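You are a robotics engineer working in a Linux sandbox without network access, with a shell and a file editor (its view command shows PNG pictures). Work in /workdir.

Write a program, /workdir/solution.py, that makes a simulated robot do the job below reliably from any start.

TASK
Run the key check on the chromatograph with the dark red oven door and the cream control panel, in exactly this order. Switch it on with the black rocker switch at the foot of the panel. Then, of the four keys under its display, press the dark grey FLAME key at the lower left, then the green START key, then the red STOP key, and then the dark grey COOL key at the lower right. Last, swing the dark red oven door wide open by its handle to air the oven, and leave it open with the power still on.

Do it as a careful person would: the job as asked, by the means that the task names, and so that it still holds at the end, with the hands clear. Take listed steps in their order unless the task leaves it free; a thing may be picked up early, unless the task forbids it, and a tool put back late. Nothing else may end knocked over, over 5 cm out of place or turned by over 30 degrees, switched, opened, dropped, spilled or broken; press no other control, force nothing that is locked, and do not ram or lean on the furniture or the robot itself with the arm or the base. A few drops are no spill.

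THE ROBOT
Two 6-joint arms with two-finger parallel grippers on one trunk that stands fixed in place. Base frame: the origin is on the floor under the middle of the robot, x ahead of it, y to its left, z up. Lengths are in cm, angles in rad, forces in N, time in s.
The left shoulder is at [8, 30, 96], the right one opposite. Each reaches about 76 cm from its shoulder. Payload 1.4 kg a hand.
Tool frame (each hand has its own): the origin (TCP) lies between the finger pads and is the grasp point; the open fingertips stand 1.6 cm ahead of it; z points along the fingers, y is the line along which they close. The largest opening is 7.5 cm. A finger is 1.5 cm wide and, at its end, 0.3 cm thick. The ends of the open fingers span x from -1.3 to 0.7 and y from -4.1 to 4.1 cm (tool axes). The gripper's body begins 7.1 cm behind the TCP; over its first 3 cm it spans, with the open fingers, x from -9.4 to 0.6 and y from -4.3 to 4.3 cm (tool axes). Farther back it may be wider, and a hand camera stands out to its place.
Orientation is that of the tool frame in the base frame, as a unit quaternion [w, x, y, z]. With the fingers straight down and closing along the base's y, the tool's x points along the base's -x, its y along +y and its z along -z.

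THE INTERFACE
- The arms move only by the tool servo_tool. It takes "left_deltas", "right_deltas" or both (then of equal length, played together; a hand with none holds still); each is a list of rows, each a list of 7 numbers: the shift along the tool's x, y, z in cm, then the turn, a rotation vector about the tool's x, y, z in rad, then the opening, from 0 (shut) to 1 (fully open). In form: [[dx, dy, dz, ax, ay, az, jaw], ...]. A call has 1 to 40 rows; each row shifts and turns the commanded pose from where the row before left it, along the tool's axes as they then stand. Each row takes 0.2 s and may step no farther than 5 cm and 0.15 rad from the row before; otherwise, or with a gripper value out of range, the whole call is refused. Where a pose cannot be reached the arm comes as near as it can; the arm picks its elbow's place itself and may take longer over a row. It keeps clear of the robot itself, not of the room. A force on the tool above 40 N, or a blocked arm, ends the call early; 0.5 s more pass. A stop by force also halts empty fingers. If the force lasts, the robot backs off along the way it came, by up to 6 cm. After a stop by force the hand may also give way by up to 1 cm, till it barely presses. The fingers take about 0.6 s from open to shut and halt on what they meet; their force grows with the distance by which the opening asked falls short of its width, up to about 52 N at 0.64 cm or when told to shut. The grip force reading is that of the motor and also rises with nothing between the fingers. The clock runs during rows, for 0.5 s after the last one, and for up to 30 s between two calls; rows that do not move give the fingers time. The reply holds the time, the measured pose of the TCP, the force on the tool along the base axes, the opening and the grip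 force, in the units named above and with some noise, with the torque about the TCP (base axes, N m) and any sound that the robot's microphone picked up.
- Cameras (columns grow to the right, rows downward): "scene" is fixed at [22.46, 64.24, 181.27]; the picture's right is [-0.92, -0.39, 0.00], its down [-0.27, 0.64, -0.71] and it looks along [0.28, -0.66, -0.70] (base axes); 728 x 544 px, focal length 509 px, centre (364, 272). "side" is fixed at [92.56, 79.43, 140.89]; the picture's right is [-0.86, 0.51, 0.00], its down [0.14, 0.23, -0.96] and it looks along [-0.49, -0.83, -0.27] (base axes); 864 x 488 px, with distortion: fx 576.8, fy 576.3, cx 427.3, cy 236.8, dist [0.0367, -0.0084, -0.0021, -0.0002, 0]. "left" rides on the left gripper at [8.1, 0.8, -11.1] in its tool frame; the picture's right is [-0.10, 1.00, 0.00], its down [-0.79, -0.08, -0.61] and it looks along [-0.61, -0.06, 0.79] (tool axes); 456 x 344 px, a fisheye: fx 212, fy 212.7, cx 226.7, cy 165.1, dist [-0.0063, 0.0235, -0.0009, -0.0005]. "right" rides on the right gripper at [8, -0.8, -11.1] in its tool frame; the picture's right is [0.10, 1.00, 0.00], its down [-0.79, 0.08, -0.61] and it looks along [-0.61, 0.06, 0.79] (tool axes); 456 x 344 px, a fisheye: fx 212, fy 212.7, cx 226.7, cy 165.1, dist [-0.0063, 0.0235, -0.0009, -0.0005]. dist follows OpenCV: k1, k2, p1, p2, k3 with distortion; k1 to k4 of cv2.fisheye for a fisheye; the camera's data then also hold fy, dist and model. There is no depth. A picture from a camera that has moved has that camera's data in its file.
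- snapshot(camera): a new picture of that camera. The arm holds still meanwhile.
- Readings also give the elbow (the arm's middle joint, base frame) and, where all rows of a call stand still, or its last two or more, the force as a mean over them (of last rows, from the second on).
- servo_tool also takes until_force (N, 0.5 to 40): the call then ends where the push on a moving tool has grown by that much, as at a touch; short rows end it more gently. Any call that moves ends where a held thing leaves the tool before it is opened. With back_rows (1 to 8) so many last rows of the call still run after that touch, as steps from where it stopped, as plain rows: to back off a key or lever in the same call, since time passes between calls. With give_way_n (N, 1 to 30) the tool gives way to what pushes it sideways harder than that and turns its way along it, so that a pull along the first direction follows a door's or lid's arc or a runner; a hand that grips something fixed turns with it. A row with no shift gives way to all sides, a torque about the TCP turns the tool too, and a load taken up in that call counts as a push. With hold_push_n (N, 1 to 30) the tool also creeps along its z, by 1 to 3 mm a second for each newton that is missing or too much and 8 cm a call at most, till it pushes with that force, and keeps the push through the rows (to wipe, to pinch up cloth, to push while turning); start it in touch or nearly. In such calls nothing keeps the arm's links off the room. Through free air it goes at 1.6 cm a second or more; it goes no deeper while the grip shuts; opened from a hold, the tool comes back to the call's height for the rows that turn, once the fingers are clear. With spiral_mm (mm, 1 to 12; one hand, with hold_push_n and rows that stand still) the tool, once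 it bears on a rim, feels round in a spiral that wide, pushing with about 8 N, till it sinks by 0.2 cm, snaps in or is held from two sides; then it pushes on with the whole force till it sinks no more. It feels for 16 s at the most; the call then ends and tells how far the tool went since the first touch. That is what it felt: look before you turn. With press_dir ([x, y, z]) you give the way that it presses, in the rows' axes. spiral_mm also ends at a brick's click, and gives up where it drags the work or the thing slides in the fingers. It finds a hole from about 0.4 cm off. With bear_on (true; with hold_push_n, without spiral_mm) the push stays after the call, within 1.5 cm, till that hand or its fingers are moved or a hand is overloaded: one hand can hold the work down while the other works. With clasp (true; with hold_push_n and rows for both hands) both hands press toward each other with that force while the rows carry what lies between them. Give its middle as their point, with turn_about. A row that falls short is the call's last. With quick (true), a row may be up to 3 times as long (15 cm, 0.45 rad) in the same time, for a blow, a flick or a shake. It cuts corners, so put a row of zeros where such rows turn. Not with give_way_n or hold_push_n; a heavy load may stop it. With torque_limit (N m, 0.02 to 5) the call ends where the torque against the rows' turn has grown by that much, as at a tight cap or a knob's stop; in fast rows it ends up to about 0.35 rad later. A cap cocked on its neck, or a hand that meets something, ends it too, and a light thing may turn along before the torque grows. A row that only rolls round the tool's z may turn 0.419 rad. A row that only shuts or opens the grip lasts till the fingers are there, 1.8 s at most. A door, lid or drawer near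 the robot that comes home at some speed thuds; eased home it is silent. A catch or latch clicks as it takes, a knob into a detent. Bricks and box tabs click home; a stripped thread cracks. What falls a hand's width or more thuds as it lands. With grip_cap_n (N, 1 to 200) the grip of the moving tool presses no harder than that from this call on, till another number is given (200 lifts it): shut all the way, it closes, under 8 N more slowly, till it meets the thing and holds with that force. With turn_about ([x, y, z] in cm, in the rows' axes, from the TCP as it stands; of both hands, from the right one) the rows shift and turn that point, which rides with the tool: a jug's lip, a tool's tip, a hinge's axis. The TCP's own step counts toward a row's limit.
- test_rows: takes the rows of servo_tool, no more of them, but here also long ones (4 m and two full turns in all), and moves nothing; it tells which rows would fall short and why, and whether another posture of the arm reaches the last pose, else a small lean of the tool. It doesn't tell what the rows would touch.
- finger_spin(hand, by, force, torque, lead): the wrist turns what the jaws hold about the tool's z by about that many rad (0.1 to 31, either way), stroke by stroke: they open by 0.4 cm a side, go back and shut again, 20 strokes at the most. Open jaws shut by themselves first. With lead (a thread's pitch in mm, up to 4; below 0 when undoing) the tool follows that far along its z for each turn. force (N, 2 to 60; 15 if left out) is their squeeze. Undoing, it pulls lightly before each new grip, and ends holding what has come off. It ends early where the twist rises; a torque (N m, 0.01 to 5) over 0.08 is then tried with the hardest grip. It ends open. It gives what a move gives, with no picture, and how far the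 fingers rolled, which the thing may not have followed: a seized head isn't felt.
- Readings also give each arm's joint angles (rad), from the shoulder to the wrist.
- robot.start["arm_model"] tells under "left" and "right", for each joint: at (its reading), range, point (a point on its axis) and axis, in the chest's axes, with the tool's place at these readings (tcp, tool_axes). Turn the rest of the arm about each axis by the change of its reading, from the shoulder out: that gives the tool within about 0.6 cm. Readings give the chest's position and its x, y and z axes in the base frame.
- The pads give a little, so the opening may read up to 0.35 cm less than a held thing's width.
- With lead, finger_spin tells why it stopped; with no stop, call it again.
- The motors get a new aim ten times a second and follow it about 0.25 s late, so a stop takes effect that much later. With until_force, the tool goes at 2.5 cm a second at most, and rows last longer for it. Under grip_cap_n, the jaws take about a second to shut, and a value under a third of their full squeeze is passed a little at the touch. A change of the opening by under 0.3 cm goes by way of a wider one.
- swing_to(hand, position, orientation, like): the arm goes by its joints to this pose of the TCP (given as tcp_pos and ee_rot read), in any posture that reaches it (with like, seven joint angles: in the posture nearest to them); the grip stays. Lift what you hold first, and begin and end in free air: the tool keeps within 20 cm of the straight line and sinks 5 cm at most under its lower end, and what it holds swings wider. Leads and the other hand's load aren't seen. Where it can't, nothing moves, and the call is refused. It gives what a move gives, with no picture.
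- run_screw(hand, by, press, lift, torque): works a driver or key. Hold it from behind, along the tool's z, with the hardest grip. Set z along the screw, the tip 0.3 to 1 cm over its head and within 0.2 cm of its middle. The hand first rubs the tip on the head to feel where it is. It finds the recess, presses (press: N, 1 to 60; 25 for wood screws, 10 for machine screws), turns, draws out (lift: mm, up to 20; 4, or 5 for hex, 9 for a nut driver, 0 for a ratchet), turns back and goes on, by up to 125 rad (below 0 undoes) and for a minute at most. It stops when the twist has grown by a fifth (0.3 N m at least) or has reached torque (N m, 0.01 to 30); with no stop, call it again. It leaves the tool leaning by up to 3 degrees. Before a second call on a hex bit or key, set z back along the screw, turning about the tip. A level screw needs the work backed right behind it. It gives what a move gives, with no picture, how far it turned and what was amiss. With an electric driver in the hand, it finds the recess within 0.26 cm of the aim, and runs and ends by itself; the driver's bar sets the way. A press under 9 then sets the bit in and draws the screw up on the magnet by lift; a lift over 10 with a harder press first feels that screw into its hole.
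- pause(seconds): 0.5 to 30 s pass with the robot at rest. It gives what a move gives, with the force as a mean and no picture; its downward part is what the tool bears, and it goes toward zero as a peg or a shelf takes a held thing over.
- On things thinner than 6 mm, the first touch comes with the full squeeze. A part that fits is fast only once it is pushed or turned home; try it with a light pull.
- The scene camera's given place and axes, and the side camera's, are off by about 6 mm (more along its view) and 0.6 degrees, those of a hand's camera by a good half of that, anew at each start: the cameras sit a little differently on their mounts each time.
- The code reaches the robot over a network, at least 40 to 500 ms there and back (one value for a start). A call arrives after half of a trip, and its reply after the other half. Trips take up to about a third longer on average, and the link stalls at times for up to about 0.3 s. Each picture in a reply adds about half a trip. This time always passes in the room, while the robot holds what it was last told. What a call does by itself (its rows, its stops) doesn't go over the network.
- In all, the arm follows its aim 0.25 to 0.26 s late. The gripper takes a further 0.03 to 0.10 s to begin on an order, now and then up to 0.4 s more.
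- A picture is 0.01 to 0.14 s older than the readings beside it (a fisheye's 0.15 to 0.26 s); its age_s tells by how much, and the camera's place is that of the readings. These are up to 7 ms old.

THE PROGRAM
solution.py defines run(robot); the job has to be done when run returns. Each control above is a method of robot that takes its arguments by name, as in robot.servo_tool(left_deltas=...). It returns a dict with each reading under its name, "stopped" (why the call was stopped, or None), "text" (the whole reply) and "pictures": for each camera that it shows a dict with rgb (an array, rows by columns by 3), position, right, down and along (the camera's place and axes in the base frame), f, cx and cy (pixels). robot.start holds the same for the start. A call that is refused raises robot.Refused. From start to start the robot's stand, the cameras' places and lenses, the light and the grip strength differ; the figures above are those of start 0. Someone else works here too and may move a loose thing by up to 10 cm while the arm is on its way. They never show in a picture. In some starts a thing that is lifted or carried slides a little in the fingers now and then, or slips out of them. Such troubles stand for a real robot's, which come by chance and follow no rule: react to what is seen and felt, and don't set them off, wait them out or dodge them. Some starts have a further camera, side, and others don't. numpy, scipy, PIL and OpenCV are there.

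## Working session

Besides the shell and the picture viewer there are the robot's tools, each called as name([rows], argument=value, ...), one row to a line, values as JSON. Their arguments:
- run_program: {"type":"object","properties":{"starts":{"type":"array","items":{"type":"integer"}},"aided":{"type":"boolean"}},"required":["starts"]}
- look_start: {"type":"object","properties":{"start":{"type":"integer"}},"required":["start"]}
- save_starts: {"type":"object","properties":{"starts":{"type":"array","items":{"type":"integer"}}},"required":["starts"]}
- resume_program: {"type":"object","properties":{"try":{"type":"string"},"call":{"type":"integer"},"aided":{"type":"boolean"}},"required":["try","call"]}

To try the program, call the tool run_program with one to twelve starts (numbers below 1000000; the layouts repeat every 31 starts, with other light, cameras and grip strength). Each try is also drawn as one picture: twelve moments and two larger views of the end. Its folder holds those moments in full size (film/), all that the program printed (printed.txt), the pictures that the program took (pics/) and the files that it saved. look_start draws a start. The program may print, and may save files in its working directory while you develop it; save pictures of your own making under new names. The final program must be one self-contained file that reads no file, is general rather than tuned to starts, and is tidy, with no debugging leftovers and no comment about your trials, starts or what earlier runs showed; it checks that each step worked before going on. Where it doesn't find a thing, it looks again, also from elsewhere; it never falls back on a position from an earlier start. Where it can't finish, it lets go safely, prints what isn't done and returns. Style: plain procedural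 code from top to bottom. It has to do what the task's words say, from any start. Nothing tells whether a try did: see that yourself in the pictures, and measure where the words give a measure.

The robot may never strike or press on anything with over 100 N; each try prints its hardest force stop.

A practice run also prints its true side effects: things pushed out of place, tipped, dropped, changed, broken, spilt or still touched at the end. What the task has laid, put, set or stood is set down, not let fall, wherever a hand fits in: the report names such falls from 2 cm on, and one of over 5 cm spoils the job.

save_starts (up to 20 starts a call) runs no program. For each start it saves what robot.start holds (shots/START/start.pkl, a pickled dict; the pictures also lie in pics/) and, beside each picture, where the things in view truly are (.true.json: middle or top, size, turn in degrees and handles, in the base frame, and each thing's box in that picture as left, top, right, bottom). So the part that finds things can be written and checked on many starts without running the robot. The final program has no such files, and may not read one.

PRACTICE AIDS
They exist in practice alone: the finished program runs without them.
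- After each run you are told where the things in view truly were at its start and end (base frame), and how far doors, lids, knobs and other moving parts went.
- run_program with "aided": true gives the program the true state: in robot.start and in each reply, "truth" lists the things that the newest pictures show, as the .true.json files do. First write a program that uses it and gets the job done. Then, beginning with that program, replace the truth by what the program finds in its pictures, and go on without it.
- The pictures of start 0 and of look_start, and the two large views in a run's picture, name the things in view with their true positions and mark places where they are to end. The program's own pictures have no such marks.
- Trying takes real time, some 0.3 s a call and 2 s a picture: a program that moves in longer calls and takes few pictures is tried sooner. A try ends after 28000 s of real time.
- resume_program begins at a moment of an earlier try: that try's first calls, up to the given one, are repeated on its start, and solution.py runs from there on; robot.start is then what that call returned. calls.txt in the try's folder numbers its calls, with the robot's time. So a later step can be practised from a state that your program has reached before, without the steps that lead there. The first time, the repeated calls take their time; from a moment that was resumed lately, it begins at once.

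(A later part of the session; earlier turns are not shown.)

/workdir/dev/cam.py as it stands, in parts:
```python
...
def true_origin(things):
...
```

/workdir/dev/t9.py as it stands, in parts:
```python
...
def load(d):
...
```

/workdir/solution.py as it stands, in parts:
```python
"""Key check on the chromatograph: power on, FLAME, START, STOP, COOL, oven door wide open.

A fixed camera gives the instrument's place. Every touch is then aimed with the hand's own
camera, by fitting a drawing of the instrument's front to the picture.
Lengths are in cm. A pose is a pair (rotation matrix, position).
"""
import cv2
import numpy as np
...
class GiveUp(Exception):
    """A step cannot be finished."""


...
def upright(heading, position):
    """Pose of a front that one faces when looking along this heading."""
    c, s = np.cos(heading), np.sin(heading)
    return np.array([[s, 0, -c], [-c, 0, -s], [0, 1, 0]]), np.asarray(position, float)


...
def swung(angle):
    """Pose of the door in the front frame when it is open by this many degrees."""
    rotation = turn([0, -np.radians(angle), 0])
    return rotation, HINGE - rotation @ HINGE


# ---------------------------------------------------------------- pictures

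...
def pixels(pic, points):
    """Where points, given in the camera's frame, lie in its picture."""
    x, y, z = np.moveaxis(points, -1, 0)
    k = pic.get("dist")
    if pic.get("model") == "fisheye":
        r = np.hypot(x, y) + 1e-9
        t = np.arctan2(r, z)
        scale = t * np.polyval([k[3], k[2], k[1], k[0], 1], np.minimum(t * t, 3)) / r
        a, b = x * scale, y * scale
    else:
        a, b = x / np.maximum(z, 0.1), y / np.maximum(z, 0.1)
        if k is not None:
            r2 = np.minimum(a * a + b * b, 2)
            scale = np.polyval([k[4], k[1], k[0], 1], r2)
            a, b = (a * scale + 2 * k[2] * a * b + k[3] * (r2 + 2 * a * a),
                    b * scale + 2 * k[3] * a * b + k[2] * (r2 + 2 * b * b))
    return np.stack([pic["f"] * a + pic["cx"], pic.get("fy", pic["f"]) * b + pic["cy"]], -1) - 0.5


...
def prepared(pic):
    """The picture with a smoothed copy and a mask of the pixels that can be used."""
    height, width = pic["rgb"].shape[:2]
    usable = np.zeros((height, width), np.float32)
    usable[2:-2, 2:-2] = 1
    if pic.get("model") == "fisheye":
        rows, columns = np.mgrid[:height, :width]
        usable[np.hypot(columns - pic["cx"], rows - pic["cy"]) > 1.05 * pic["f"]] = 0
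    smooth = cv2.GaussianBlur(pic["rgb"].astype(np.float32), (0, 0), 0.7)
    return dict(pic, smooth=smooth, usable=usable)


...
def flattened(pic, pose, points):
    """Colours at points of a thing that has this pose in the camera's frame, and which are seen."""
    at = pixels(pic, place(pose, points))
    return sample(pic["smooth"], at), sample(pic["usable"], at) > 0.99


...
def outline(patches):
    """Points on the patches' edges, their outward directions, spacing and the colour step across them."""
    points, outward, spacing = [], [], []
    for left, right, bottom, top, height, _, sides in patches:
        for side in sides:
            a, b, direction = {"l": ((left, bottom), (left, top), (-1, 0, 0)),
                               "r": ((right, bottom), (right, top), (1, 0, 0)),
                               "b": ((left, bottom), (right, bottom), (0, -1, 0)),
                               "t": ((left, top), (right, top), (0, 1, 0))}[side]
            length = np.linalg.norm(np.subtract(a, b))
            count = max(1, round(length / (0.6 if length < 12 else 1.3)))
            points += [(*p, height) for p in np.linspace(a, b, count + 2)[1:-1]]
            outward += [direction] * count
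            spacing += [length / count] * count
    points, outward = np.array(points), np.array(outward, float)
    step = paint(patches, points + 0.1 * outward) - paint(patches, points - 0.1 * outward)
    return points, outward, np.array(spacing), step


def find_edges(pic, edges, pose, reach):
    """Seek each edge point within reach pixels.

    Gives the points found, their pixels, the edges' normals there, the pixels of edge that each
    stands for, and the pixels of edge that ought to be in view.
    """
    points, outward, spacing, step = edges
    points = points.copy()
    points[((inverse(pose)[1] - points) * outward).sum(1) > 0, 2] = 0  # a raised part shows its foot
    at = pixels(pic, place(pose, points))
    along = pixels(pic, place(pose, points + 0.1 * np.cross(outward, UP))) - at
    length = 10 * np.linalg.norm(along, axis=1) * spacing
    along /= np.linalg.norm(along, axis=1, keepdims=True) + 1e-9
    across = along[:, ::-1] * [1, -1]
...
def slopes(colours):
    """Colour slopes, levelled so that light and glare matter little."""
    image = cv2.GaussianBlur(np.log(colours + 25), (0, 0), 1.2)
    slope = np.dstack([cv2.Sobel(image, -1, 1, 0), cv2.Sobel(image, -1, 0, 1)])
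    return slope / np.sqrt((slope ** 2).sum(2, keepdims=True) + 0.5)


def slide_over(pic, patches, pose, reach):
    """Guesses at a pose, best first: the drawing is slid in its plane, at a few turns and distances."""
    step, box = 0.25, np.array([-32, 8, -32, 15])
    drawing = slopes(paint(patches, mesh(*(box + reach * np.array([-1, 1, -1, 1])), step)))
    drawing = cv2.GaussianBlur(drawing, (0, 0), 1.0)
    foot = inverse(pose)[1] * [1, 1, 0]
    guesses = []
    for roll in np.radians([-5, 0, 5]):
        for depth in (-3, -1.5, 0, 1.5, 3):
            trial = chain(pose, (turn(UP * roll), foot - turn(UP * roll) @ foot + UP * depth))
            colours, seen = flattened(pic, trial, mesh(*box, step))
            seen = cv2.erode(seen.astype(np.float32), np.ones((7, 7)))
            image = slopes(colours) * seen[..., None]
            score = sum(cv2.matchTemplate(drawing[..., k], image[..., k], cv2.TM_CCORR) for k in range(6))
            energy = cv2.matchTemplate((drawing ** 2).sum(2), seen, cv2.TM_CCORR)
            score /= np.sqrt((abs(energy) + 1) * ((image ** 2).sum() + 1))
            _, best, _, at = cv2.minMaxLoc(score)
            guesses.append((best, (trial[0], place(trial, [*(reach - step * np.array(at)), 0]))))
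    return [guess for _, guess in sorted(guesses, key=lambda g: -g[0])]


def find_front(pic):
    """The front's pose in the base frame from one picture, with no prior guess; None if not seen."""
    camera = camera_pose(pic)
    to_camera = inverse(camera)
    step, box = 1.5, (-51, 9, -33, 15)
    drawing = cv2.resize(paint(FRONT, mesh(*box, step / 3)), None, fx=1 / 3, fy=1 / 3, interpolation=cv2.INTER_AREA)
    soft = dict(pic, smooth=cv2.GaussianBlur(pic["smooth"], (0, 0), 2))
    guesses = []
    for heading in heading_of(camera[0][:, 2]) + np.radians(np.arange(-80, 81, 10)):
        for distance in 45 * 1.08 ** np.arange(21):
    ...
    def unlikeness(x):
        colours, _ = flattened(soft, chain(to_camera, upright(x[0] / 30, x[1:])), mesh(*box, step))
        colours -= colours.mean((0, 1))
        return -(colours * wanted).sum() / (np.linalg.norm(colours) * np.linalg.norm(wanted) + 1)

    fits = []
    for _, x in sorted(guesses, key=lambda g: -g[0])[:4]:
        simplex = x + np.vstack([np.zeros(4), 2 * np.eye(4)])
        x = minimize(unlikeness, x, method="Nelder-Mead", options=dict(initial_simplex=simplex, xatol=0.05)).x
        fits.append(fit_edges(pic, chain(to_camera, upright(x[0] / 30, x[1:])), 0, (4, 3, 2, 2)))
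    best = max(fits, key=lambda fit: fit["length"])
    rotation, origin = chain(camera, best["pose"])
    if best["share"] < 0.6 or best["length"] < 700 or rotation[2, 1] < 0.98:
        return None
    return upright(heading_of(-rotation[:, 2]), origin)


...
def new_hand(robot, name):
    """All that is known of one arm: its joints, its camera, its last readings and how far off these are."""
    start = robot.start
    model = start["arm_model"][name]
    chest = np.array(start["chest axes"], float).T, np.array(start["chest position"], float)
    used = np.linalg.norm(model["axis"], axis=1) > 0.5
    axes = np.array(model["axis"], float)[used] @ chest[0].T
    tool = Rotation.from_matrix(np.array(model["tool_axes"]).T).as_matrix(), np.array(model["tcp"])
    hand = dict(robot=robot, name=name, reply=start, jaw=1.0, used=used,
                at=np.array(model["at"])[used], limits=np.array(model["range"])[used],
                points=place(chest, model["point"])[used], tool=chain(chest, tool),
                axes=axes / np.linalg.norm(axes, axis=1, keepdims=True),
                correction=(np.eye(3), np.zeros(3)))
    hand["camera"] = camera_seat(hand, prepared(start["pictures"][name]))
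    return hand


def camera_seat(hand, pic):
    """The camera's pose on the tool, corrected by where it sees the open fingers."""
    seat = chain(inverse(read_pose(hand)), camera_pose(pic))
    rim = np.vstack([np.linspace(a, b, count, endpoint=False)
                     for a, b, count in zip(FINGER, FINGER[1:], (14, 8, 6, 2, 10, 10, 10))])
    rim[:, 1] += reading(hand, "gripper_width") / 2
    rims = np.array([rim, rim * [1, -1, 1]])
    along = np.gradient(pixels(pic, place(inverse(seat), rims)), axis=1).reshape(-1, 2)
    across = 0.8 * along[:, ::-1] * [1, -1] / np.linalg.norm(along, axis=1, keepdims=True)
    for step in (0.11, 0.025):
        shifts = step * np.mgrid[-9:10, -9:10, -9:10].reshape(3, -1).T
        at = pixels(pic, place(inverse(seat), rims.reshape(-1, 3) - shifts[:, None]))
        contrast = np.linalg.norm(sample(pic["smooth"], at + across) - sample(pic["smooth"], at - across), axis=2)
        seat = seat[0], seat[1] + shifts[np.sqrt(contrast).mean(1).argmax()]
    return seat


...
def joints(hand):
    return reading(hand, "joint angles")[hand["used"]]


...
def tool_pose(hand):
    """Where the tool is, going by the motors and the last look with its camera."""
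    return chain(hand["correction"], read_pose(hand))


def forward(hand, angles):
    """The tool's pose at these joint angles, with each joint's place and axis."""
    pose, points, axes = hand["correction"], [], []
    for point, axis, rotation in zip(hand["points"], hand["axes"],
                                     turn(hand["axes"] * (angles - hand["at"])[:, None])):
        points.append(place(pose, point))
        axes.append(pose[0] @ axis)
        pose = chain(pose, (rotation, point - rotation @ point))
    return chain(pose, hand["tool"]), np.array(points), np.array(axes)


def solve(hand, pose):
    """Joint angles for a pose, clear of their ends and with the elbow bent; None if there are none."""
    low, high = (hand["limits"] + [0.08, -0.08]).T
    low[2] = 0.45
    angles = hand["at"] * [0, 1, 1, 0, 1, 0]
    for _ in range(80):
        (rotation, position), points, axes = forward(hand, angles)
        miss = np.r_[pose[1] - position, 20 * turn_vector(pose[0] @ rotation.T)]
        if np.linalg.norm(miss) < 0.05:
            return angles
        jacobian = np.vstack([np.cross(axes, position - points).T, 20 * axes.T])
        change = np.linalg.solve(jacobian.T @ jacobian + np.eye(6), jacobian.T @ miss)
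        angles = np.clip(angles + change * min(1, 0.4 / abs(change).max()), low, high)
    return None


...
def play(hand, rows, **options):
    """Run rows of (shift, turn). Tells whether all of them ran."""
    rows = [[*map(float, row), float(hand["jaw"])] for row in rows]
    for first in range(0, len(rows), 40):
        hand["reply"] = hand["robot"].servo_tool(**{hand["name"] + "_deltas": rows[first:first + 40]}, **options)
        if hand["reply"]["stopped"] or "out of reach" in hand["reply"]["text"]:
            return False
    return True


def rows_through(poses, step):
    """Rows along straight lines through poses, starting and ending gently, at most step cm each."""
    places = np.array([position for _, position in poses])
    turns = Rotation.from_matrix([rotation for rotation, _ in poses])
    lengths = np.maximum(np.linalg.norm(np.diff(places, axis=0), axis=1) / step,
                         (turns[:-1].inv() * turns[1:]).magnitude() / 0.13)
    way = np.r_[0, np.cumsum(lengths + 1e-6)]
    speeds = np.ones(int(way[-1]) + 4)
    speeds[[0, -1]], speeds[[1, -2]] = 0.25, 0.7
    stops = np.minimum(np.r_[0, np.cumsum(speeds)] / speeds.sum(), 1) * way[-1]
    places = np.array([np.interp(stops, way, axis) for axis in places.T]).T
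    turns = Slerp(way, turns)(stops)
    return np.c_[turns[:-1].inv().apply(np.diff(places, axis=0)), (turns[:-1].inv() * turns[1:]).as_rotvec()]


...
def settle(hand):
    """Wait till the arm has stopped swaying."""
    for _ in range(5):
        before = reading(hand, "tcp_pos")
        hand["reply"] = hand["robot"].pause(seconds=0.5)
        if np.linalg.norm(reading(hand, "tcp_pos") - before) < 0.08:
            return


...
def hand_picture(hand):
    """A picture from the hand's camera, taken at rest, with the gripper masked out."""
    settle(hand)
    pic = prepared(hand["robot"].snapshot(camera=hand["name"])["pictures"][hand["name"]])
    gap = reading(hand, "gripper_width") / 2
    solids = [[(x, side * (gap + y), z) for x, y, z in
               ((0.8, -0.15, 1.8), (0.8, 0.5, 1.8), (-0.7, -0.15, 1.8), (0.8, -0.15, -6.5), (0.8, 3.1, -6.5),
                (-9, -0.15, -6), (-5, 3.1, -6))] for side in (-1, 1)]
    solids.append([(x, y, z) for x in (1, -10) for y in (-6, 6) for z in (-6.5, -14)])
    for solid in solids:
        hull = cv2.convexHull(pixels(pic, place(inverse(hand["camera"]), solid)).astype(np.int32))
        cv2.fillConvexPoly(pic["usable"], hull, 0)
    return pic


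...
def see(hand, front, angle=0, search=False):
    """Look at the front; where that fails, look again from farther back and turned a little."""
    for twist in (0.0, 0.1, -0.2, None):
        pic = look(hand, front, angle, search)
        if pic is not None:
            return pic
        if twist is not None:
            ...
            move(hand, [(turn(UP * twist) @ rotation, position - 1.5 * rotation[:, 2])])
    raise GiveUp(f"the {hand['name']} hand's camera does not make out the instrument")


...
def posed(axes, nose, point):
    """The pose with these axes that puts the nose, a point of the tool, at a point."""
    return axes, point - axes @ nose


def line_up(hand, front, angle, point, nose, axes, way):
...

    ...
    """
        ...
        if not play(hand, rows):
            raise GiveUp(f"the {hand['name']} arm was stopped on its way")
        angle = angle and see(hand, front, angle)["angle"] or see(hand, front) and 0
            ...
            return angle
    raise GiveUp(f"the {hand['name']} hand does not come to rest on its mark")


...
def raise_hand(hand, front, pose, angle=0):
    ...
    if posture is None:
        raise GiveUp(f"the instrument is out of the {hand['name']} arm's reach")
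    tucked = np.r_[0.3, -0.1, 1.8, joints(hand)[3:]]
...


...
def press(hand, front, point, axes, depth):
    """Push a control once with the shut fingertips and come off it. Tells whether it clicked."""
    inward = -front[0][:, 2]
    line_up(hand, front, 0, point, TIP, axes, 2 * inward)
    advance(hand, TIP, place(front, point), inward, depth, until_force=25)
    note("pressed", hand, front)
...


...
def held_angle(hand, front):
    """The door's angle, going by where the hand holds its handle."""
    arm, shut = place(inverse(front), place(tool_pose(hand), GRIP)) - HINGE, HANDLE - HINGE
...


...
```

```bash
cd /workdir/dev; cat > final.py <<'E'
"""Key check on the chromatograph: power on, FLAME, START, STOP, COOL, oven door wide open.

A fixed camera gives the instrument's place. Every touch is then aimed with the hand's own camera,
by fitting a drawing of the instrument's front to the picture. The right hand works the controls
and pulls the door ajar; the left hand, which reaches the rest of the arc, swings it wide.
Lengths are in cm. A pose is a pair (rotation matrix, position).
"""
import cv2
import numpy as np
from scipy.optimize import minimize
from scipy.spatial.transform import Rotation, Slerp

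# ---------------------------------------------------------------- the instrument's front
# Front frame: origin on the panel amid the four keys, x to the right, y up, z out of it.

CREAM, RED, GREY, BLACK = (176, 173, 143), (76, 41, 39), (70, 72, 74), (14, 10, 8)
KEYS = {"FLAME": (-2.2, -1.5, 0.5), "START": (-2.2, 1.5, 0.5),
        "STOP": (2.2, 1.5, 0.5), "COOL": (2.2, -1.5, 0.5)}
ROCKER_ON = (0.0, -25.1, 0.95)
HANDLE = np.array([-9.55, -18.4, 2.55])
HINGE = np.array([-47.8, -18.4, -0.2])
DOOR_CORNERS = [(x, y, z) for x in (-47.65, -6.8) for y in (-29.6, 9.8) for z in (0, -3.2)]

# A patch is (left, right, bottom, top, height, colour, its sides that show as sharp edges).
DOOR = [(-47.65, -6.8, -29.6, 9.8, 0, RED, "t"),
        (-47.65, -6.95, -2.0, 3.53, 0, CREAM, "rbt")]
DOOR += [(-43.7, -15.8, y - 0.33, y + 0.33, 0.4, CREAM, sides)
         for y, sides in zip(-21.86 - 1.15 * np.arange(5), ("lrt", "lr", "lr", "lr", "lrb"))]
PANEL = [(-6.5, 6.3, -29.6, 13.95, -0.4, CREAM, "lbt"),
         (-5.78, 5.78, 3.56, 10.43, -0.15, BLACK, "lrbt"),
         (-4.23, 4.23, -22.8, -20.0, 0, (215, 216, 200), "lrbt"),
         (-1.06, 1.06, -27.46, -24.33, 0.25, (32, 31, 28), "lrbt")]
PANEL += [(x - 1.67, x + 1.67, y - 0.78, y + 0.78, 0.41, colour, "lrbt")
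          for (x, y, _), colour in zip(KEYS.values(), (GREY, (60, 120, 80), (135, 60, 58), GREY))]
PANEL += [(x - 1.01, x + 1.01, y - 0.8, y + 0.8, -0.1, (135, 140, 150), "lrbt")
          for x in (-2.4, 0, 2.4) for y in (-6, -8, -10, -12)]
FRONT = [(-48.2, 6.4, -31.2, 15.5, 0, (58, 68, 62), "")] + DOOR + PANEL

# Door angles in degrees: where the left hand takes over, and the least that counts as wide open.
AJAR, WIDE = 21, 82

# ---------------------------------------------------------------- the gripper (tool frame)

TIP = np.array([0.05, 0, 1.6])
GRIP = np.array([0, 0, 0.6])
# Outline of a finger's end as the hand's camera sees it, with y counted from the pad.
FINGER = np.array([(-3.2, 0.08, -1.5), (-1.5, -0.03, 0.3), (-0.5, 0, 1.56), (0.5, 0.02, 1.56),
                   (0.6, 0.27, 1.46), (0.6, 0.51, 0), (0.6, 0.85, -1.5), (0.6, 1.52, -3)])
# How far from square to the door (degrees) the fingers can hold its handle and still clear its edge.
EDGEWISE = 103

UP = np.array([0.0, 0.0, 1.0])


class GiveUp(Exception):
    """A step cannot be finished."""


# ---------------------------------------------------------------- geometry

def turn(vector):
    return Rotation.from_rotvec(vector).as_matrix()


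def turn_vector(matrix):
    return Rotation.from_matrix(matrix).as_rotvec()


def place(pose, points):
    return np.asarray(points, float) @ pose[0].T + pose[1]


def chain(a, b):
    return a[0] @ b[0], a[0] @ b[1] + a[1]


def inverse(pose):
    return pose[0].T, -pose[0].T @ pose[1]


def heading_of(direction):
    return np.arctan2(direction[1], direction[0])


def upright(heading, position):
    """Pose of a front that one faces when looking along this heading."""
    c, s = np.cos(heading), np.sin(heading)
    return np.array([[s, 0, -c], [-c, 0, -s], [0, 1, 0]]), np.asarray(position, float)


def swung(angle):
    """Pose of the door in the front frame when it is open by this many degrees."""
    rotation = turn([0, -np.radians(angle), 0])
    return rotation, HINGE - rotation @ HINGE


def facing(front, slant, dip=0):
    """Tool axes that point at the front, slant degrees left of square and dip degrees down."""
    return turn(UP * (heading_of(-front[0][:, 2]) + np.radians(slant))) @ turn([0, np.radians(90 + dip), 0])


def posed(axes, nose, point):
    """The pose with these axes that puts the nose, a point of the tool, at a point."""
    return axes, point - axes @ nose


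# ---------------------------------------------------------------- pictures

def camera_pose(pic):
    axes = np.array([pic["right"], pic["down"], pic["along"]], float).T
    return Rotation.from_matrix(axes).as_matrix(), np.array(pic["position"], float)


def pixels(pic, points):
    """Where points, given in the camera's frame, lie in its picture."""
    x, y, z = np.moveaxis(points, -1, 0)
    k = pic.get("dist")
    if pic.get("model") == "fisheye":
        r = np.hypot(x, y) + 1e-9
        t = np.arctan2(r, z)
        scale = t * np.polyval([k[3], k[2], k[1], k[0], 1], np.minimum(t * t, 3)) / r
        a, b = x * scale, y * scale
    else:
        a, b = x / np.maximum(z, 0.1), y / np.maximum(z, 0.1)
        if k is not None:
            r2 = np.minimum(a * a + b * b, 2)
            scale = np.polyval([k[4], k[1], k[0], 1], r2)
            a, b = (a * scale + 2 * k[2] * a * b + k[3] * (r2 + 2 * a * a),
                    b * scale + 2 * k[3] * a * b + k[2] * (r2 + 2 * b * b))
    return np.stack([pic["f"] * a + pic["cx"], pic.get("fy", pic["f"]) * b + pic["cy"]], -1) - 0.5


def sample(image, at):
    flat = np.clip(at, -1e4, 1e4).astype(np.float32).reshape(at.shape[0], -1, 2)
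    return cv2.remap(image, flat, None, cv2.INTER_LINEAR).reshape(at.shape[:-1] + image.shape[2:])


def prepared(pic):
    """The picture with a smoothed copy and a mask of the pixels that can be used."""
    height, width = pic["rgb"].shape[:2]
    usable = np.zeros((height, width), np.float32)
    usable[2:-2, 2:-2] = 1
    if pic.get("model") == "fisheye":
        rows, columns = np.mgrid[:height, :width]
        usable[np.hypot(columns - pic["cx"], rows - pic["cy"]) > 1.05 * pic["f"]] = 0
    smooth = cv2.GaussianBlur(pic["rgb"].astype(np.float32), (0, 0), 0.7)
    return dict(pic, smooth=smooth, usable=usable)


def snapshot(robot, camera):
    return prepared(robot.snapshot(camera=camera)["pictures"][camera])


def silhouette(pic, points):
    """Mask of the convex body with these corners, given in the camera's frame."""
    hull = cv2.convexHull(np.clip(pixels(pic, points), -1e4, 1e4).round().astype(np.int32))
    return cv2.fillConvexPoly(np.zeros(pic["usable"].shape, np.uint8), hull, 1)


def mesh(left, right, bottom, top, step):
    x, y = np.meshgrid(np.arange(left + step / 2, right, step), np.arange(bottom + step / 2, top, step))
    return np.dstack([x, y, np.zeros(x.shape)])


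def flattened(pic, pose, points):
    """Colours at points of a thing that has this pose in the camera's frame, and which are seen."""
    at = pixels(pic, place(pose, points))
    return sample(pic["smooth"], at), sample(pic["usable"], at) > 0.99


# ---------------------------------------------------------------- fitting the drawing

def paint(patches, points):
    colours = np.full(points.shape[:-1] + (3,), 25, np.float32)
    x, y = points[..., 0], points[..., 1]
    for left, right, bottom, top, _, colour, _ in patches:
        colours[(x >= left) & (x < right) & (y >= bottom) & (y < top)] = colour
    return colours


def outline(patches):
    """Points on the patches' edges, their outward directions, spacing and the colour step across them."""
    points, outward, spacing = [], [], []
    for left, right, bottom, top, height, _, sides in patches:
        for side in sides:
            a, b, direction = {"l": ((left, bottom), (left, top), (-1, 0, 0)),
                               "r": ((right, bottom), (right, top), (1, 0, 0)),
                               "b": ((left, bottom), (right, bottom), (0, -1, 0)),
                               "t": ((left, top), (right, top), (0, 1, 0))}[side]
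            length = np.linalg.norm(np.subtract(a, b))
            count = max(1, round(length / (0.6 if length < 12 else 1.3)))
            points += [(*p, height) for p in np.linspace(a, b, count + 2)[1:-1]]
            outward += [direction] * count
            spacing += [length / count] * count
    points, outward = np.array(points), np.array(outward, float)
    step = paint(patches, points + 0.1 * outward) - paint(patches, points - 0.1 * outward)
    return points, outward, np.array(spacing), step


PANEL_EDGES, DOOR_EDGES = outline(PANEL), outline(DOOR)


def find_edges(pic, edges, pose, reach):
    """Seek each edge point within reach pixels.

    Gives the points found, their pixels, the edges' normals there, the pixels of edge that each
    stands for, and the pixels of edge that ought to be in view.
    """
    points, outward, spacing, step = edges
    points = points.copy()
    points[((inverse(pose)[1] - points) * outward).sum(1) > 0, 2] = 0  # a raised part shows its foot
    at = pixels(pic, place(pose, points))
    along = pixels(pic, place(pose, points + 0.1 * np.cross(outward, UP))) - at
    length = 10 * np.linalg.norm(along, axis=1) * spacing
    along /= np.linalg.norm(along, axis=1, keepdims=True) + 1e-9
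    across = along[:, ::-1] * [1, -1]
    spread = ((pixels(pic, place(pose, points + 0.1 * outward)) - at) * across).sum(1)
    across *= np.sign(spread)[:, None]
    offsets = np.arange(-reach - 1, reach + 1.1, 0.5)
    lines = at[:, None] + offsets[:, None] * across[:, None]
    strips = lines[:, :, None] + np.array([-1, 0, 1])[:, None] * along[:, None, None]
    seen = (sample(pic["usable"], strips).min((1, 2)) > 0.99) & (abs(spread) > 0.1)
    profile = sample(pic["smooth"], strips).mean(2)
    size = np.linalg.norm(step, axis=1, keepdims=True) + 1e-6
    slope = ((profile[:, 2:] - profile[:, :-2]) * (step / size)[:, None]).sum(2)
    before, mid, after, offsets = slope[:, :-2], slope[:, 1:-1], slope[:, 2:], offsets[2:-2]
    peak = (mid >= before) & (mid > after) & (mid > 2 + 0.03 * size)
    merit = peak * np.minimum(mid, 0.4 * size + 0.05 * mid) * np.exp(-0.5 * (offsets / reach) ** 2)
    best = np.arange(len(at)), merit.argmax(1)
    shift = offsets[best[1]] + (0.25 * (before - after) / np.minimum(before - 2 * mid + after, -1e-6))[best]
    found = seen & peak[best]
    return points[found], (at + shift[:, None] * across)[found], across[found], length[found], length[seen].sum()


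def fit_edges(pic, pose, angle, reaches):
    """Refine the front's pose in the camera's frame and the door's angle, unless that is 0 (shut).

    Gives both, with the share and the pixels of edge that fit.
    """
    ajar = angle > 0
    stiffness = np.array([2, 2, 2, 2, 2, 2, 1])
    for reach in reaches:
        panel = find_edges(pic, PANEL_EDGES, pose, reach)
        door = find_edges(pic, DOOR_EDGES, chain(pose, swung(angle)), reach)
        at, across, length = (np.concatenate([panel[k], door[k]]) for k in (1, 2, 3))
        if len(at) < 30:
            return dict(pose=pose, angle=angle, share=0.0, length=0.0)
        middle = np.average(np.vstack([panel[0], door[0]]), axis=0, weights=length)

        def moved(x):
            rotation = turn(x[:3] / 20) @ pose[0]
            return rotation, place(pose, middle) + x[3:6] - rotation @ middle

        def misses(x):
            points = np.vstack([panel[0], place(swung(angle + ajar * x[6]), door[0])])
            return ((pixels(pic, place(moved(x), points)) - at) * across).sum(1)

        x = np.zeros(7)
        jacobian = np.array([misses(1e-3 * unit) - misses(x) for unit in np.eye(7)]).T / 1e-3
        for _ in range(6):
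            miss = misses(x)
            weighted = jacobian.T * length / (1 + (3 * miss / reach) ** 2)
            x -= np.linalg.solve(weighted @ jacobian + np.diag(stiffness), weighted @ miss + stiffness * x)
        fitting = length[abs(misses(x)) < 1.2].sum()
        pose, angle = moved(x), max(angle + ajar * x[6], 0)
    return dict(pose=pose, angle=angle, share=fitting / (panel[4] + door[4]), length=fitting)


def best_of(fits):
    return max(fits, key=lambda fit: fit["share"] * fit["length"])


def slopes(colours):
    """Colour slopes, levelled so that light and glare matter little."""
    image = cv2.GaussianBlur(np.log(colours + 25), (0, 0), 1.2)
    slope = np.dstack([cv2.Sobel(image, -1, 1, 0), cv2.Sobel(image, -1, 0, 1)])
    return slope / np.sqrt((slope ** 2).sum(2, keepdims=True) + 0.5)


def slide_over(pic, patches, pose, reach):
    """Guesses at a pose, best first: the drawing is slid in its plane, at a few turns and distances."""
    step, box = 0.25, np.array([-32, 8, -32, 15])
    drawing = slopes(paint(patches, mesh(*(box + reach * np.array([-1, 1, -1, 1])), step)))
    drawing = cv2.GaussianBlur(drawing, (0, 0), 1.0)
    foot = inverse(pose)[1] * [1, 1, 0]
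    guesses = []
    for roll in np.radians([-5, 0, 5]):
        for depth in (-3, -1.5, 0, 1.5, 3):
            trial = chain(pose, (turn(UP * roll), foot - turn(UP * roll) @ foot + UP * depth))
            colours, seen = flattened(pic, trial, mesh(*box, step))
            seen = cv2.erode(seen.astype(np.float32), np.ones((7, 7)))
            image = slopes(colours) * seen[..., None]
            score = sum(cv2.matchTemplate(drawing[..., k], image[..., k], cv2.TM_CCORR) for k in range(6))
            energy = cv2.matchTemplate((drawing ** 2).sum(2), seen, cv2.TM_CCORR)
            score /= np.sqrt((abs(energy) + 1) * ((image ** 2).sum() + 1))
            _, best, _, at = cv2.minMaxLoc(score)
            guesses.append((best, (trial[0], place(trial, [*(reach - step * np.array(at)), 0]))))
    return [guess for _, guess in sorted(guesses, key=lambda g: -g[0])]


def fit_near(pic, guess, angle, search):
    """The best fit near a guess at the front's pose and the door's angle; None if it is poor."""
    best = fit_edges(pic, guess, angle, (6, 4, 3, 2, 2))
    if search or best["share"] < 0.75:
        starts = slide_over(pic, PANEL if angle else FRONT, guess, 8)[:5]
        best = best_of([best] + [fit_edges(pic, start, angle, (8, 6, 4, 3, 2, 2)) for start in starts])
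        if angle:
            best = best_of([best] + [fit_edges(pic, best["pose"], max(angle + change, 0.1), (4, 3, 2, 2))
                                     for change in range(-9, 10, 3)])
    off = np.linalg.norm(turn_vector(best["pose"][0] @ guess[0].T))
    return best if best["share"] > 0.6 and best["length"] > 250 and off < 0.25 else None


def find_front(pic):
    """The front's pose in the base frame from one picture, with no prior guess; None if not seen."""
    camera = camera_pose(pic)
    to_camera = inverse(camera)
    step, box = 1.5, (-51, 9, -33, 15)
    drawing = cv2.resize(paint(FRONT, mesh(*box, step / 3)), None, fx=1 / 3, fy=1 / 3, interpolation=cv2.INTER_AREA)
    soft = dict(pic, smooth=cv2.GaussianBlur(pic["smooth"], (0, 0), pic["f"] / 260))
    guesses = []
    for heading in heading_of(camera[0][:, 2]) + np.radians(np.arange(-80, 81, 10)):
        for distance in 45 * 1.08 ** np.arange(21):
            plane = upright(heading, place(camera, [0, 0, distance]))
            colours, _ = flattened(soft, chain(to_camera, plane), mesh(-105, 105, -75, 75, step))
            _, best, _, at = cv2.minMaxLoc(cv2.matchTemplate(colours + 1, drawing, cv2.TM_CCOEFF_NORMED))
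            origin = place(plane, [at[0] * step - 105 - box[0], at[1] * step - 75 - box[2], 0])
            guesses.append((best, np.r_[30 * heading, origin]))
    wanted = drawing - drawing.mean((0, 1))

    def unlikeness(x):
        colours, _ = flattened(soft, chain(to_camera, upright(x[0] / 30, x[1:])), mesh(*box, step))
        colours -= colours.mean((0, 1))
        return -(colours * wanted).sum() / (np.linalg.norm(colours) * np.linalg.norm(wanted) + 1)

    fits = []
    for _, x in sorted(guesses, key=lambda g: -g[0])[:4]:
        simplex = x + np.vstack([np.zeros(4), 2 * np.eye(4)])
        x = minimize(unlikeness, x, method="Nelder-Mead", options=dict(initial_simplex=simplex, xatol=0.05)).x
        fits.append(fit_edges(pic, chain(to_camera, upright(x[0] / 30, x[1:])), 0, (6, 4, 3, 2, 2)))
    best = best_of(fits)
    rotation, origin = chain(camera, best["pose"])
    if best["share"] < 0.7 or best["length"] < 600 or rotation[2, 1] < 0.98:
        return None
    return upright(heading_of(-rotation[:, 2]), origin)


def find_door(pic, front):
    """The angle at which the door's outline best parts dark red from the rest; None if there is none."""
    colours = pic["smooth"]
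    redness = (colours[..., 0] - colours[..., 1:].max(2)) / (colours.sum(2) + 40)
    red = np.clip(redness / 0.1, 0, 1)
    pose = chain(inverse(camera_pose(pic)), front)
    scores, brush = [], np.ones((9, 9), np.uint8)
    for angle in range(111):
        door = silhouette(pic, place(chain(pose, swung(angle)), DOOR_CORNERS))
        inside, outside = door - cv2.erode(door, brush), cv2.dilate(door, brush) - door
        scores.append(cv2.mean(red, inside)[0] - cv2.mean(red, outside)[0])
    return int(np.argmax(scores)) if max(scores) > 0.15 else None


# ---------------------------------------------------------------- the arms

def reading(hand, what):
    return np.array(hand["reply"][hand["name"] + "_" + what], float)


def joints(hand):
    return reading(hand, "joint angles")[hand["used"]]


def read_pose(hand):
    return Rotation.from_quat(np.roll(reading(hand, "ee_rot"), -1)).as_matrix(), reading(hand, "tcp_pos")


def tool_pose(hand):
    """Where the tool is, going by the motors and the last look with its camera."""
    return chain(hand["correction"], read_pose(hand))


def camera_seat(hand, pic):
    """The camera's pose on the tool, corrected by where it sees the open fingers."""
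    seat = chain(inverse(read_pose(hand)), camera_pose(pic))
    rim = np.vstack([np.linspace(a, b, count, endpoint=False)
                     for a, b, count in zip(FINGER, FINGER[1:], (14, 8, 6, 2, 10, 10, 10))])
    rim[:, 1] += reading(hand, "gripper_width") / 2
    rims = np.array([rim, rim * [1, -1, 1]])
    along = np.gradient(pixels(pic, place(inverse(seat), rims)), axis=1).reshape(-1, 2)
    across = 0.8 * along[:, ::-1] * [1, -1] / np.linalg.norm(along, axis=1, keepdims=True)
    for step in (0.11, 0.025):
        shifts = step * np.mgrid[-9:10, -9:10, -9:10].reshape(3, -1).T
        at = pixels(pic, place(inverse(seat), rims.reshape(-1, 3) - shifts[:, None]))
        contrast = np.linalg.norm(sample(pic["smooth"], at + across) - sample(pic["smooth"], at - across), axis=2)
        seat = seat[0], seat[1] + shifts[np.sqrt(contrast).mean(1).argmax()]
    return seat


def new_hand(robot, name):
    """All that is known of one arm: its joints, its camera, its last readings and how far off these are."""
    start = robot.start
    model = start["arm_model"][name]
    chest = np.array(start["chest axes"], float).T, np.array(start["chest position"], float)
    used = np.linalg.norm(model["axis"], axis=1) > 0.5
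    axes = np.array(model["axis"], float)[used] @ chest[0].T
    tool = Rotation.from_matrix(np.array(model["tool_axes"]).T).as_matrix(), np.array(model["tcp"])
    hand = dict(robot=robot, name=name, reply=start, opening=7.5, at_work=False, used=used,
                at=np.array(model["at"])[used], limits=np.array(model["range"])[used],
                points=place(chest, model["point"])[used], tool=chain(chest, tool),
                axes=axes / np.linalg.norm(axes, axis=1, keepdims=True),
                correction=(np.eye(3), np.zeros(3)))
    hand["camera"] = camera_seat(hand, prepared(start["pictures"][name]))
    return hand


def forward(hand, angles):
    """The tool's pose at these joint angles, with each joint's place and axis."""
    pose, points, axes = hand["correction"], [], []
    for point, axis, rotation in zip(hand["points"], hand["axes"],
                                     turn(hand["axes"] * (angles - hand["at"])[:, None])):
        points.append(place(pose, point))
        axes.append(pose[0] @ axis)
        pose = chain(pose, (rotation, point - rotation @ point))
    return chain(pose, hand["tool"]), np.array(points), np.array(axes)


def solve(hand, pose):
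    """Joint angles for a pose, clear of their ends and with the elbow bent; None if there are none."""
    low, high = (hand["limits"] + [0.08, -0.08]).T
    low[2] = 0.5
    angles = hand["at"] * [0, 1, 1, 0, 1, 0]
    for _ in range(80):
        (rotation, position), points, axes = forward(hand, angles)
        miss = np.r_[pose[1] - position, 20 * turn_vector(pose[0] @ rotation.T)]
        if np.linalg.norm(miss) < 0.05:
            return angles
        jacobian = np.vstack([np.cross(axes, position - points).T, 20 * axes.T])
        change = np.linalg.solve(jacobian.T @ jacobian + np.eye(6), jacobian.T @ miss)
        angles = np.clip(angles + change * min(1, 0.4 / abs(change).max()), low, high)
    return None


def rows_through(poses, step):
    """Rows along straight lines through poses, starting and ending gently, at most step cm each."""
    places = np.array([position for _, position in poses])
    turns = Rotation.from_matrix([rotation for rotation, _ in poses])
    lengths = np.maximum(np.linalg.norm(np.diff(places, axis=0), axis=1) / step,
                         (turns[:-1].inv() * turns[1:]).magnitude() / 0.13)
    way = np.r_[0, np.cumsum(lengths + 1e-6)]
    speeds = np.ones(int(way[-1]) + 4)
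    speeds[[0, -1]], speeds[[1, -2]] = 0.25, 0.7
    stops = np.minimum(np.r_[0, np.cumsum(speeds)] / speeds.sum(), 1) * way[-1]
    places = np.array([np.interp(stops, way, axis) for axis in places.T]).T
    turns = Slerp(way, turns)(stops)
    return np.c_[turns[:-1].inv().apply(np.diff(places, axis=0)), (turns[:-1].inv() * turns[1:]).as_rotvec()]


def play(hand, rows, **options):
    """Run rows of (shift, turn). Tells whether all of them ran."""
    rows = [[*map(float, row), hand["opening"] / 7.5] for row in rows]
    for first in range(0, len(rows), 40):
        hand["reply"] = hand["robot"].servo_tool(**{hand["name"] + "_deltas": rows[first:first + 40]}, **options)
        if hand["reply"]["stopped"] or "out of reach" in hand["reply"]["text"]:
            return False
    return True


def travel(hand, rows):
    """Run rows through free air."""
    if not play(hand, rows):
        raise GiveUp(f"the {hand['name']} arm was stopped on its way")


def move(hand, pose):
    travel(hand, rows_through([tool_pose(hand), pose], 2.5))


def move_by_joints(hand, postures):
    """Go along straight lines in joint angles through these postures."""
    poses, last = [], joints(hand)
    for posture in postures:
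        count = int(abs(posture - last).max() / 0.08) + 2
        poses += [forward(hand, angles)[0] for angles in np.linspace(last, posture, count)[1:]]
        last = posture
    travel(hand, rows_through([tool_pose(hand), *poses], 4.0))


def shift(hand, way, step, **options):
    """Shift the tool in a straight line at a steady pace."""
    count = int(np.linalg.norm(way) / step) + 1
    return play(hand, [np.r_[way @ tool_pose(hand)[0] / count, 0, 0, 0]] * count, **options)


def set_opening(hand, opening):
    hand["opening"] = opening
    play(hand, np.zeros((5, 6)))


def settle(hand):
    """Wait till the arm has stopped swaying."""
    for _ in range(5):
        before = reading(hand, "tcp_pos")
        hand["reply"] = hand["robot"].pause(seconds=0.5)
        if np.linalg.norm(reading(hand, "tcp_pos") - before) < 0.08:
            return


# ---------------------------------------------------------------- looking and aiming with a hand

def hand_picture(hand):
    """A picture from the hand's camera, taken at rest, with the gripper masked out."""
    settle(hand)
    pic = snapshot(hand["robot"], hand["name"])
    gap = reading(hand, "gripper_width") / 2
    finger = [(0.8, -0.15, 1.8), (0.8, 0.5, 1.8), (-0.7, -0.15, 1.8), (0.8, -0.15, -6.5), (0.8, 3.1, -6.5),
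              (-9, -0.15, -6), (-5, 3.1, -6)]
    solids = [[(x, side * (gap + y), z) for x, y, z in finger] for side in (-1, 1)]
    solids.append([(x, y, z) for x in (1, -10) for y in (-6, 6) for z in (-6.5, -14)])
    for solid in solids:
        pic["usable"][silhouette(pic, place(inverse(hand["camera"]), solid)) > 0] = 0
    return pic


def look(hand, front, angle, search=False):
    """Correct the hand's readings by a look at the front. Gives the picture together with its fit.

    Where the drawing does not fit, it looks again from farther back, with the hand turned a little.
    """
    for twist in (0, 0.1, -0.2, 0.1):
        if twist:
            rotation, position = tool_pose(hand)
            move(hand, (turn(UP * twist) @ rotation, position - 2 * rotation[:, 2]))
        pic = hand_picture(hand)
        camera = chain(read_pose(hand), hand["camera"])
        fit = fit_near(pic, chain(inverse(chain(hand["correction"], camera)), front), angle, search)
        if fit is not None:
            hand["correction"] = chain(front, inverse(chain(camera, fit["pose"])))
            return dict(pic, **fit)
    raise GiveUp(f"the {hand['name']} hand's camera does not make out the instrument")


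def raise_hand(hand, pose):
    """Go from the rest posture to a pose before the instrument, drawing the arm in to clear the bench."""
    posture = solve(hand, pose)
    if posture is None:
        raise GiveUp(f"the instrument is out of the {hand['name']} arm's reach")
    move_by_joints(hand, [np.r_[0.3, -0.1, 1.8, joints(hand)[3:]], posture])
    hand["at_work"] = True


def line_up(hand, front, angle, point, nose, axes, way):
    """Bring the nose to rest with way left to go to a point of the panel or of the door.

    Each attempt ends in the same run-up. So the joints' friction is the same each time, and the
    miss that the camera finds can be taken off. Gives the way that is truly left.
    """
    direction = way / np.linalg.norm(way)
    for attempt in range(8):
        mark = place(chain(front, swung(angle)), point) - way
        start = posed(axes, nose, mark - 3 * direction)
        rows = rows_through([tool_pose(hand), start], 2.0)
        if attempt:
            rows = np.vstack([rows, rows_through([start, posed(axes, nose, mark)], 0.8)])
        travel(hand, rows)
        angle = look(hand, front, angle)["angle"]
        left = place(chain(front, swung(angle)), point) - place(tool_pose(hand), nose)
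        if attempt and np.linalg.norm(np.cross(left, direction)) < 0.2 + 0.04 * attempt:
            return direction * (left @ direction)
    raise GiveUp(f"the {hand['name']} hand does not come to rest on its mark")


def locate(robot, hand):
    """The front's pose and a fixed camera that shows it. If none does, the hand looks round for it."""
    fixed = [name for name in ("scene", "side") if name in robot.start["pictures"]]
    for yaw in (None, 0.5, 0.0, -0.5):
        if yaw is not None:
            move_by_joints(hand, [np.array([yaw, -0.3, 2.1, -0.55, 1.57, 0])])
        for name in fixed + ([] if yaw is None else [hand["name"]]):
            front = find_front(snapshot(robot, name) if name in fixed else hand_picture(hand))
            if front is not None:
                return front, name if name in fixed else fixed[0]
    raise GiveUp("the chromatograph is not in view")


# ---------------------------------------------------------------- the switch and the keys

def press(hand, front, point, dip, depth):
    """Push a control once with the shut fingertips and come off it. Tells whether it clicked.

    The push runs across the arm, where it is soft, so that the fingertips do not skid and chatter.
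    """
    direction = facing(front, -25)[:, 2]
    way = line_up(hand, front, 0, point, TIP, facing(front, 20, dip), 2 * direction)
    shift(hand, way + depth * direction, 0.2, until_force=25)
    heard = hand["reply"]["text"]
    shift(hand, (5 + depth) * front[0][:, 2], 2.4)
    return "click" in heard + hand["reply"]["text"]


def read_display(hand, front, angle=0):
    """The display's amber strokes, seen square on."""
    move(hand, posed(facing(front, 25, -10), TIP, place(front, (0, 6, 7.5))))
    pic = look(hand, front, angle)
    colours, _ = flattened(pic, pic["pose"], mesh(-5.2, 5.2, 5, 9, 0.1))
    return np.maximum(colours[..., 0] - 1.6 * colours[..., 2] - 20, 0)


def is_lit(display):
    return (display > 10).mean() > 0.04


def differs(before, after):
    return cv2.matchTemplate(before, after[3:-3, 3:-3], cv2.TM_CCOEFF_NORMED).max() < 0.6


def switch_on(hand, front):
    """Press the rocker's upper half till the display lights up. Gives the display."""
    hand["opening"] = 0
    raise_hand(hand, posed(facing(front, 22, 10), TIP, place(front, (0, -14, 12))))
    look(hand, front, 0, search=True)
    for depth in (1.4, 1.7, 2.0):
        press(hand, front, ROCKER_ON, 15, depth)
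        display = read_display(hand, front)
        if is_lit(display):
            return display
    raise GiveUp("the display stays dark")


def press_key(hand, front, name, before):
    """Press a key; again and deeper only if it neither clicked nor changed the display. Gives the display."""
    for depth in (1.4, 1.7, 2.0):
        clicked = press(hand, front, KEYS[name], -10, depth)
        display = read_display(hand, front)
        if not is_lit(display):
            raise GiveUp("the display has gone dark")
        if clicked or differs(before, display):
            return display
    raise GiveUp(f"the {name} key does not respond")


# ---------------------------------------------------------------- the door

def at_handle(front, angle, slant, dip, back=0):
    """The tool's pose on the handle's bar, or so far back from it."""
    return posed(facing(front, slant, dip), GRIP + back * UP, place(chain(front, swung(angle)), HANDLE))


def holds_bar(hand):
    return hand["opening"] == 0 and 0.45 < reading(hand, "gripper_width") < 1.5


def held_angle(hand, front):
    """The door's angle, going by where the hand holds its handle."""
    arm, shut = place(inverse(front), place(tool_pose(hand), GRIP)) - HINGE, HANDLE - HINGE
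    return np.degrees(np.arctan2(arm[2], arm[0]) - np.arctan2(shut[2], shut[0]))


def grip_slant(hand, front, angle, dip):
    """A slant, not far from square to the door, at which the arm can come up to the handle."""
    for slant in np.arange(min(22, 42 - angle), 90 - angle, 4):
        if all(solve(hand, at_handle(front, angle, slant, dip, back)) is not None for back in (0, 11)):
            return slant
    raise GiveUp(f"the handle is out of the {hand['name']} arm's reach")


def widest_angle(hand, front, dip):
    """The widest angle, short of the door's stop, up to which the arm can hold the handle."""
    for angle in np.arange(100, AJAR, -0.5):
        if solve(hand, at_handle(front, angle, EDGEWISE - angle, dip)) is not None:
            return angle
    raise GiveUp(f"the handle's arc is out of the {hand['name']} arm's reach")


def take_handle(hand, front, angle, slant, dip):
    """Shut the fingers on the handle's bar."""
    hand["opening"] = 2.8
    (move if hand["at_work"] else raise_hand)(hand, at_handle(front, angle, slant, dip, 11))
    angle = look(hand, front, angle, search=True)["angle"]
    axes = facing(front, slant, dip)
    shift(hand, line_up(hand, front, angle, HANDLE, GRIP, axes, 3 * axes[:, 2]), 0.4, until_force=20)
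    set_opening(hand, 0)


def pull(hand, front, goal, slants, dip):
    """Draw the held handle along its arc, bit by bit, while the hand pivots on the bar between two slants."""
    first = angle = held_angle(hand, front)
    while angle < goal - 0.7 and holds_bar(hand):
        angles = np.linspace(angle, min(angle + 12, goal), 7)
        poses = [at_handle(front, a, np.interp(a, (first, goal), slants), dip) for a in angles]
        play(hand, rows_through(poses, 0.45), until_force=25)
        angle = held_angle(hand, front)
        if angle < angles[0] + 0.5:
            break


def let_go(hand):
    """Free the handle, if it is held, and draw the hand back."""
    if holds_bar(hand):
        set_opening(hand, 1.8)
    rotation, position = tool_pose(hand)
    play(hand, rows_through([(rotation, position), (rotation, position - 10 * rotation[:, 2])], 1.2))


def swing_door(hand, front, camera, angle, wide):
    """Open the door by its handle, ajar or wide, gripping anew if it falls short. Gives its angle."""
    dip = -10 if wide else 0
    for _ in range(4):
        slant = grip_slant(hand, front, angle, dip)
        take_handle(hand, front, angle, slant, dip)
        goal = widest_angle(hand, front, dip) if wide else AJAR
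        pull(hand, front, goal, (slant, EDGEWISE - goal if wide else slant), dip)
        felt = held_angle(hand, front) if holds_bar(hand) else angle
        let_go(hand)
        seen = find_door(snapshot(hand["robot"], camera), front)
        angle = max(felt if seen is None else seen, 0.1)
        if angle >= (WIDE if wide else AJAR - 6):
            return angle
    raise GiveUp(f"the door stands at only {angle:.0f} degrees")


def stand_aside(hand, front):
    move(hand, posed(facing(front, 35), TIP, place(front, (9, -12, 14))))


# ---------------------------------------------------------------- the job

def run(robot):
    to_do = ["switch on", *(f"press {name}" for name in KEYS), "swing the oven door wide open",
             "check that the power is still on"]
    left, right = new_hand(robot, "left"), new_hand(robot, "right")
    try:
        front, camera = locate(robot, left)

        display = switch_on(right, front)
        to_do.pop(0)

        for name in KEYS:
            display = press_key(right, front, name, display)
            to_do.pop(0)

        angle = swing_door(right, front, camera, 0, wide=False)
        right["opening"] = 0
        stand_aside(right, front)
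        angle = swing_door(left, front, camera, angle, wide=True)
        to_do.pop(0)

        if not is_lit(read_display(right, front, angle)):
            raise GiveUp("the display has gone dark")
        to_do.pop(0)
        stand_aside(right, front)
        print(f"Key check done: the power is on and the oven door stands open at about {angle:.0f} degrees.")
    except (GiveUp, robot.Refused) as trouble:
        for hand in (left, right):
            if hand["at_work"]:
                try:
                    let_go(hand)
                except robot.Refused:
                    print(f"The {hand['name']} hand could not draw back.")
        print(f"Stopped: {trouble}. Not done: {', '.join(to_do) or 'drawing the hand aside'}.")
E
cat > dbg.py <<'E'

# ======== dev logging wrapper
import pickle
np.set_printoptions(precision=2,suppress=True,linewidth=200)
N=[0];G={};LOG=open('log.txt','w')
def log(*a): print(*a,file=LOG,flush=True)
def tr(r): return ' '.join('%s=%.3g'%(t['name'].split()[2][:4],t['now']) for t in r.get('truth',[]) if 'flame chrom' in t['name'] and abs(t['now'])>0.005)
def extra(r): return [l[:90] for l in r['text'].split('\n') if not l.startswith(('left_','right_','chest','time','right joints','left joints','stopped'))]
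def dump(pic,tag,H=None,**k):
    d=dict({k:v for k,v in pic.items() if k not in('smooth','usable')},usable=pic['usable']>0,tag=tag,front=G.get('front'),**k)
    if H: d.update(reply={k:v for k,v in H['reply'].items() if k!='pictures'},hand=H['name'],on_tool=H['camera'],correction=H['correction'])
    pickle.dump(d,open('v%03d.pkl'%N[0],'wb'));N[0]+=1
def note(tag,H,q=''):
    r=H['reply'];F=G['front']
    log('%.0f'%r['time_s'],H['name'][0],tag,place(inverse(F),place(tool_pose(H),TIP)),q,'F',(reading(H,'contact_force')@F[0]).round(0),'w %.2f el %.2f'%(reading(H,'gripper_width'),joints(H)[2]),(r['stopped'] or '')[:60],tr(r),*extra(r))
def wrap(name):
    def deco(f):
        g=globals()[name];globals()[name]=lambda *a,**k:f(g,*a,**k)
    return deco
S=dict(looks=0,fail=0,share=1,clicks=[],ups=[],doors=[],stops=0,disp=[])
@wrap('locate')
def _(g,*a):
    r=g(*a);G['front']=r[0];log('front',r[0][1],r[1]);return r
@wrap('fit_near')
def _(g,pic,guess,angle,search):
    r=g(pic,guess,angle,search)
    if r is None: S['fail']+=1;log('FIT FAILED');dump(pic,'failed',guess=guess,pose=guess,angle=angle)
    G['guess']=guess;return r
@wrap('look')
def _(g,H,*a,**k):
    c=tool_pose(H);p=g(H,*a,**k);S['looks']+=1;S['share']=min(S['share'],p['share'])
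    tag='display' if G.get('disp') else 'look';dump(p,tag,H,guess=G['guess']);note(tag,H,'v%d fit %.2f %d a=%.1f'%(N[0]-1,p['share'],p['length'],p['angle']));return p
@wrap('read_display')
def _(g,*a):
    G['disp']=1;r=g(*a);G['disp']=0
    c=cv2.matchTemplate(G['last'],r[3:-3,3:-3],cv2.TM_CCOEFF_NORMED).max() if 'last' in G else 0
    G['last']=r;log('lit %.2f like %.2f'%((r>10).mean(),c));S['disp'].append('%.2f'%c);return r
@wrap('line_up')
def _(g,H,*a):
    n=S['looks'];r=g(H,*a);S['ups'].append(S['looks']-n);return r
@wrap('play')
def _(g,H,rows,**k):
    r=g(H,rows,**k);c=H['reply']['text'].count('click');S['stops']+=not r
    if c: S['clicks'].append(c)
    if k or not r or c or not np.any(rows): note('play%s'%('' if r else ' STOP'),H,'ang %.1f'%held_angle(H,G['front']) if holds_bar(H) else '')
    return r
@wrap('find_door')
def _(g,pic,front):
    r=g(pic,front);dump(pic,'door',angle=r);log('door seen',r);S['doors'].append(r);return r
@wrap('widest_angle')
def _(g,*a):
    r=g(*a);log('widest',r);S['doors'].append('w%.1f'%r);return r
@wrap('run')
def _(g,robot):
    g(robot);S['share']=round(float(S['share']),2);print(S)
E
cat > t16.py <<'E'
import pickle,glob,json,time,sys
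exec(open('final.py').read())
from cam import true_origin
np.set_printoptions(precision=2,suppress=True,linewidth=170)
er={'scene':[],'side':[]};doors={'scene':[],'side':[]}
for i in range(31):
    s=pickle.load(open(f'../shots/{i}/start.pkl','rb'));o=true_origin(json.load(open(f'../shots/{i}/pics/000_scene.true.json'))['things'])
    for c in ('scene','side'):
        if c not in s['pictures']: continue
        pic=prepared(s['pictures'][c]);F=find_front(pic)
        if F is None: print(i,c,None);continue
        f=fit_edges(pic,chain(inverse(camera_pose(pic)),F),0,(3,2,2))
        er[c].append(np.r_[F[1]-o,np.degrees(heading_of(-F[0][:,2]))+45,f['share'],f['length']]);doors[c].append(find_door(pic,F))
for c in er: print(c,len(er[c]),np.mean(er[c],0),np.std(er[c],0),np.min(er[c],0),np.max(er[c],0),doors[c])
E
python t16.py; cat final.py dbg.py > ../solution.py
```

```text
10 side None
11 side None
18 side None
20 side None
30 side None
scene 31 [  -0.01    0.8     0.49   -0.18    0.88 1863.86] [ 0.7   0.84  1.05  0.31  0.01 75.82] [  -1.48   -0.62   -1.05   -0.78    0.84 1762.35] [   1.34    2.74    2.73    0.5     0.89 2072.03] [1, 0, 0, 0, 0, 0, 0, 0, 3, 0, 0, 0, 0, 2, 0, 3, 0, 0, 0, 0, 0, 0, 2, 0, 0, 0, 3, 0, 0, 0, 0]
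side 26 [  -0.08    0.4    -0.15   -0.35    0.83 1721.86] [  0.57   0.42   0.49   0.27   0.05 283.64] [  -1.34   -0.38   -1.14   -0.98    0.76 1256.82] [   1.04    1.26    0.83    0.07    0.94 2317.78] [0, 0, 0, 0, 0, 0, 0, 0, 0, 0, 0, 0, 0, 0, 0, 0, 0, 0, 0, 0, 0, 0, 0, 0, 0, 0]
```

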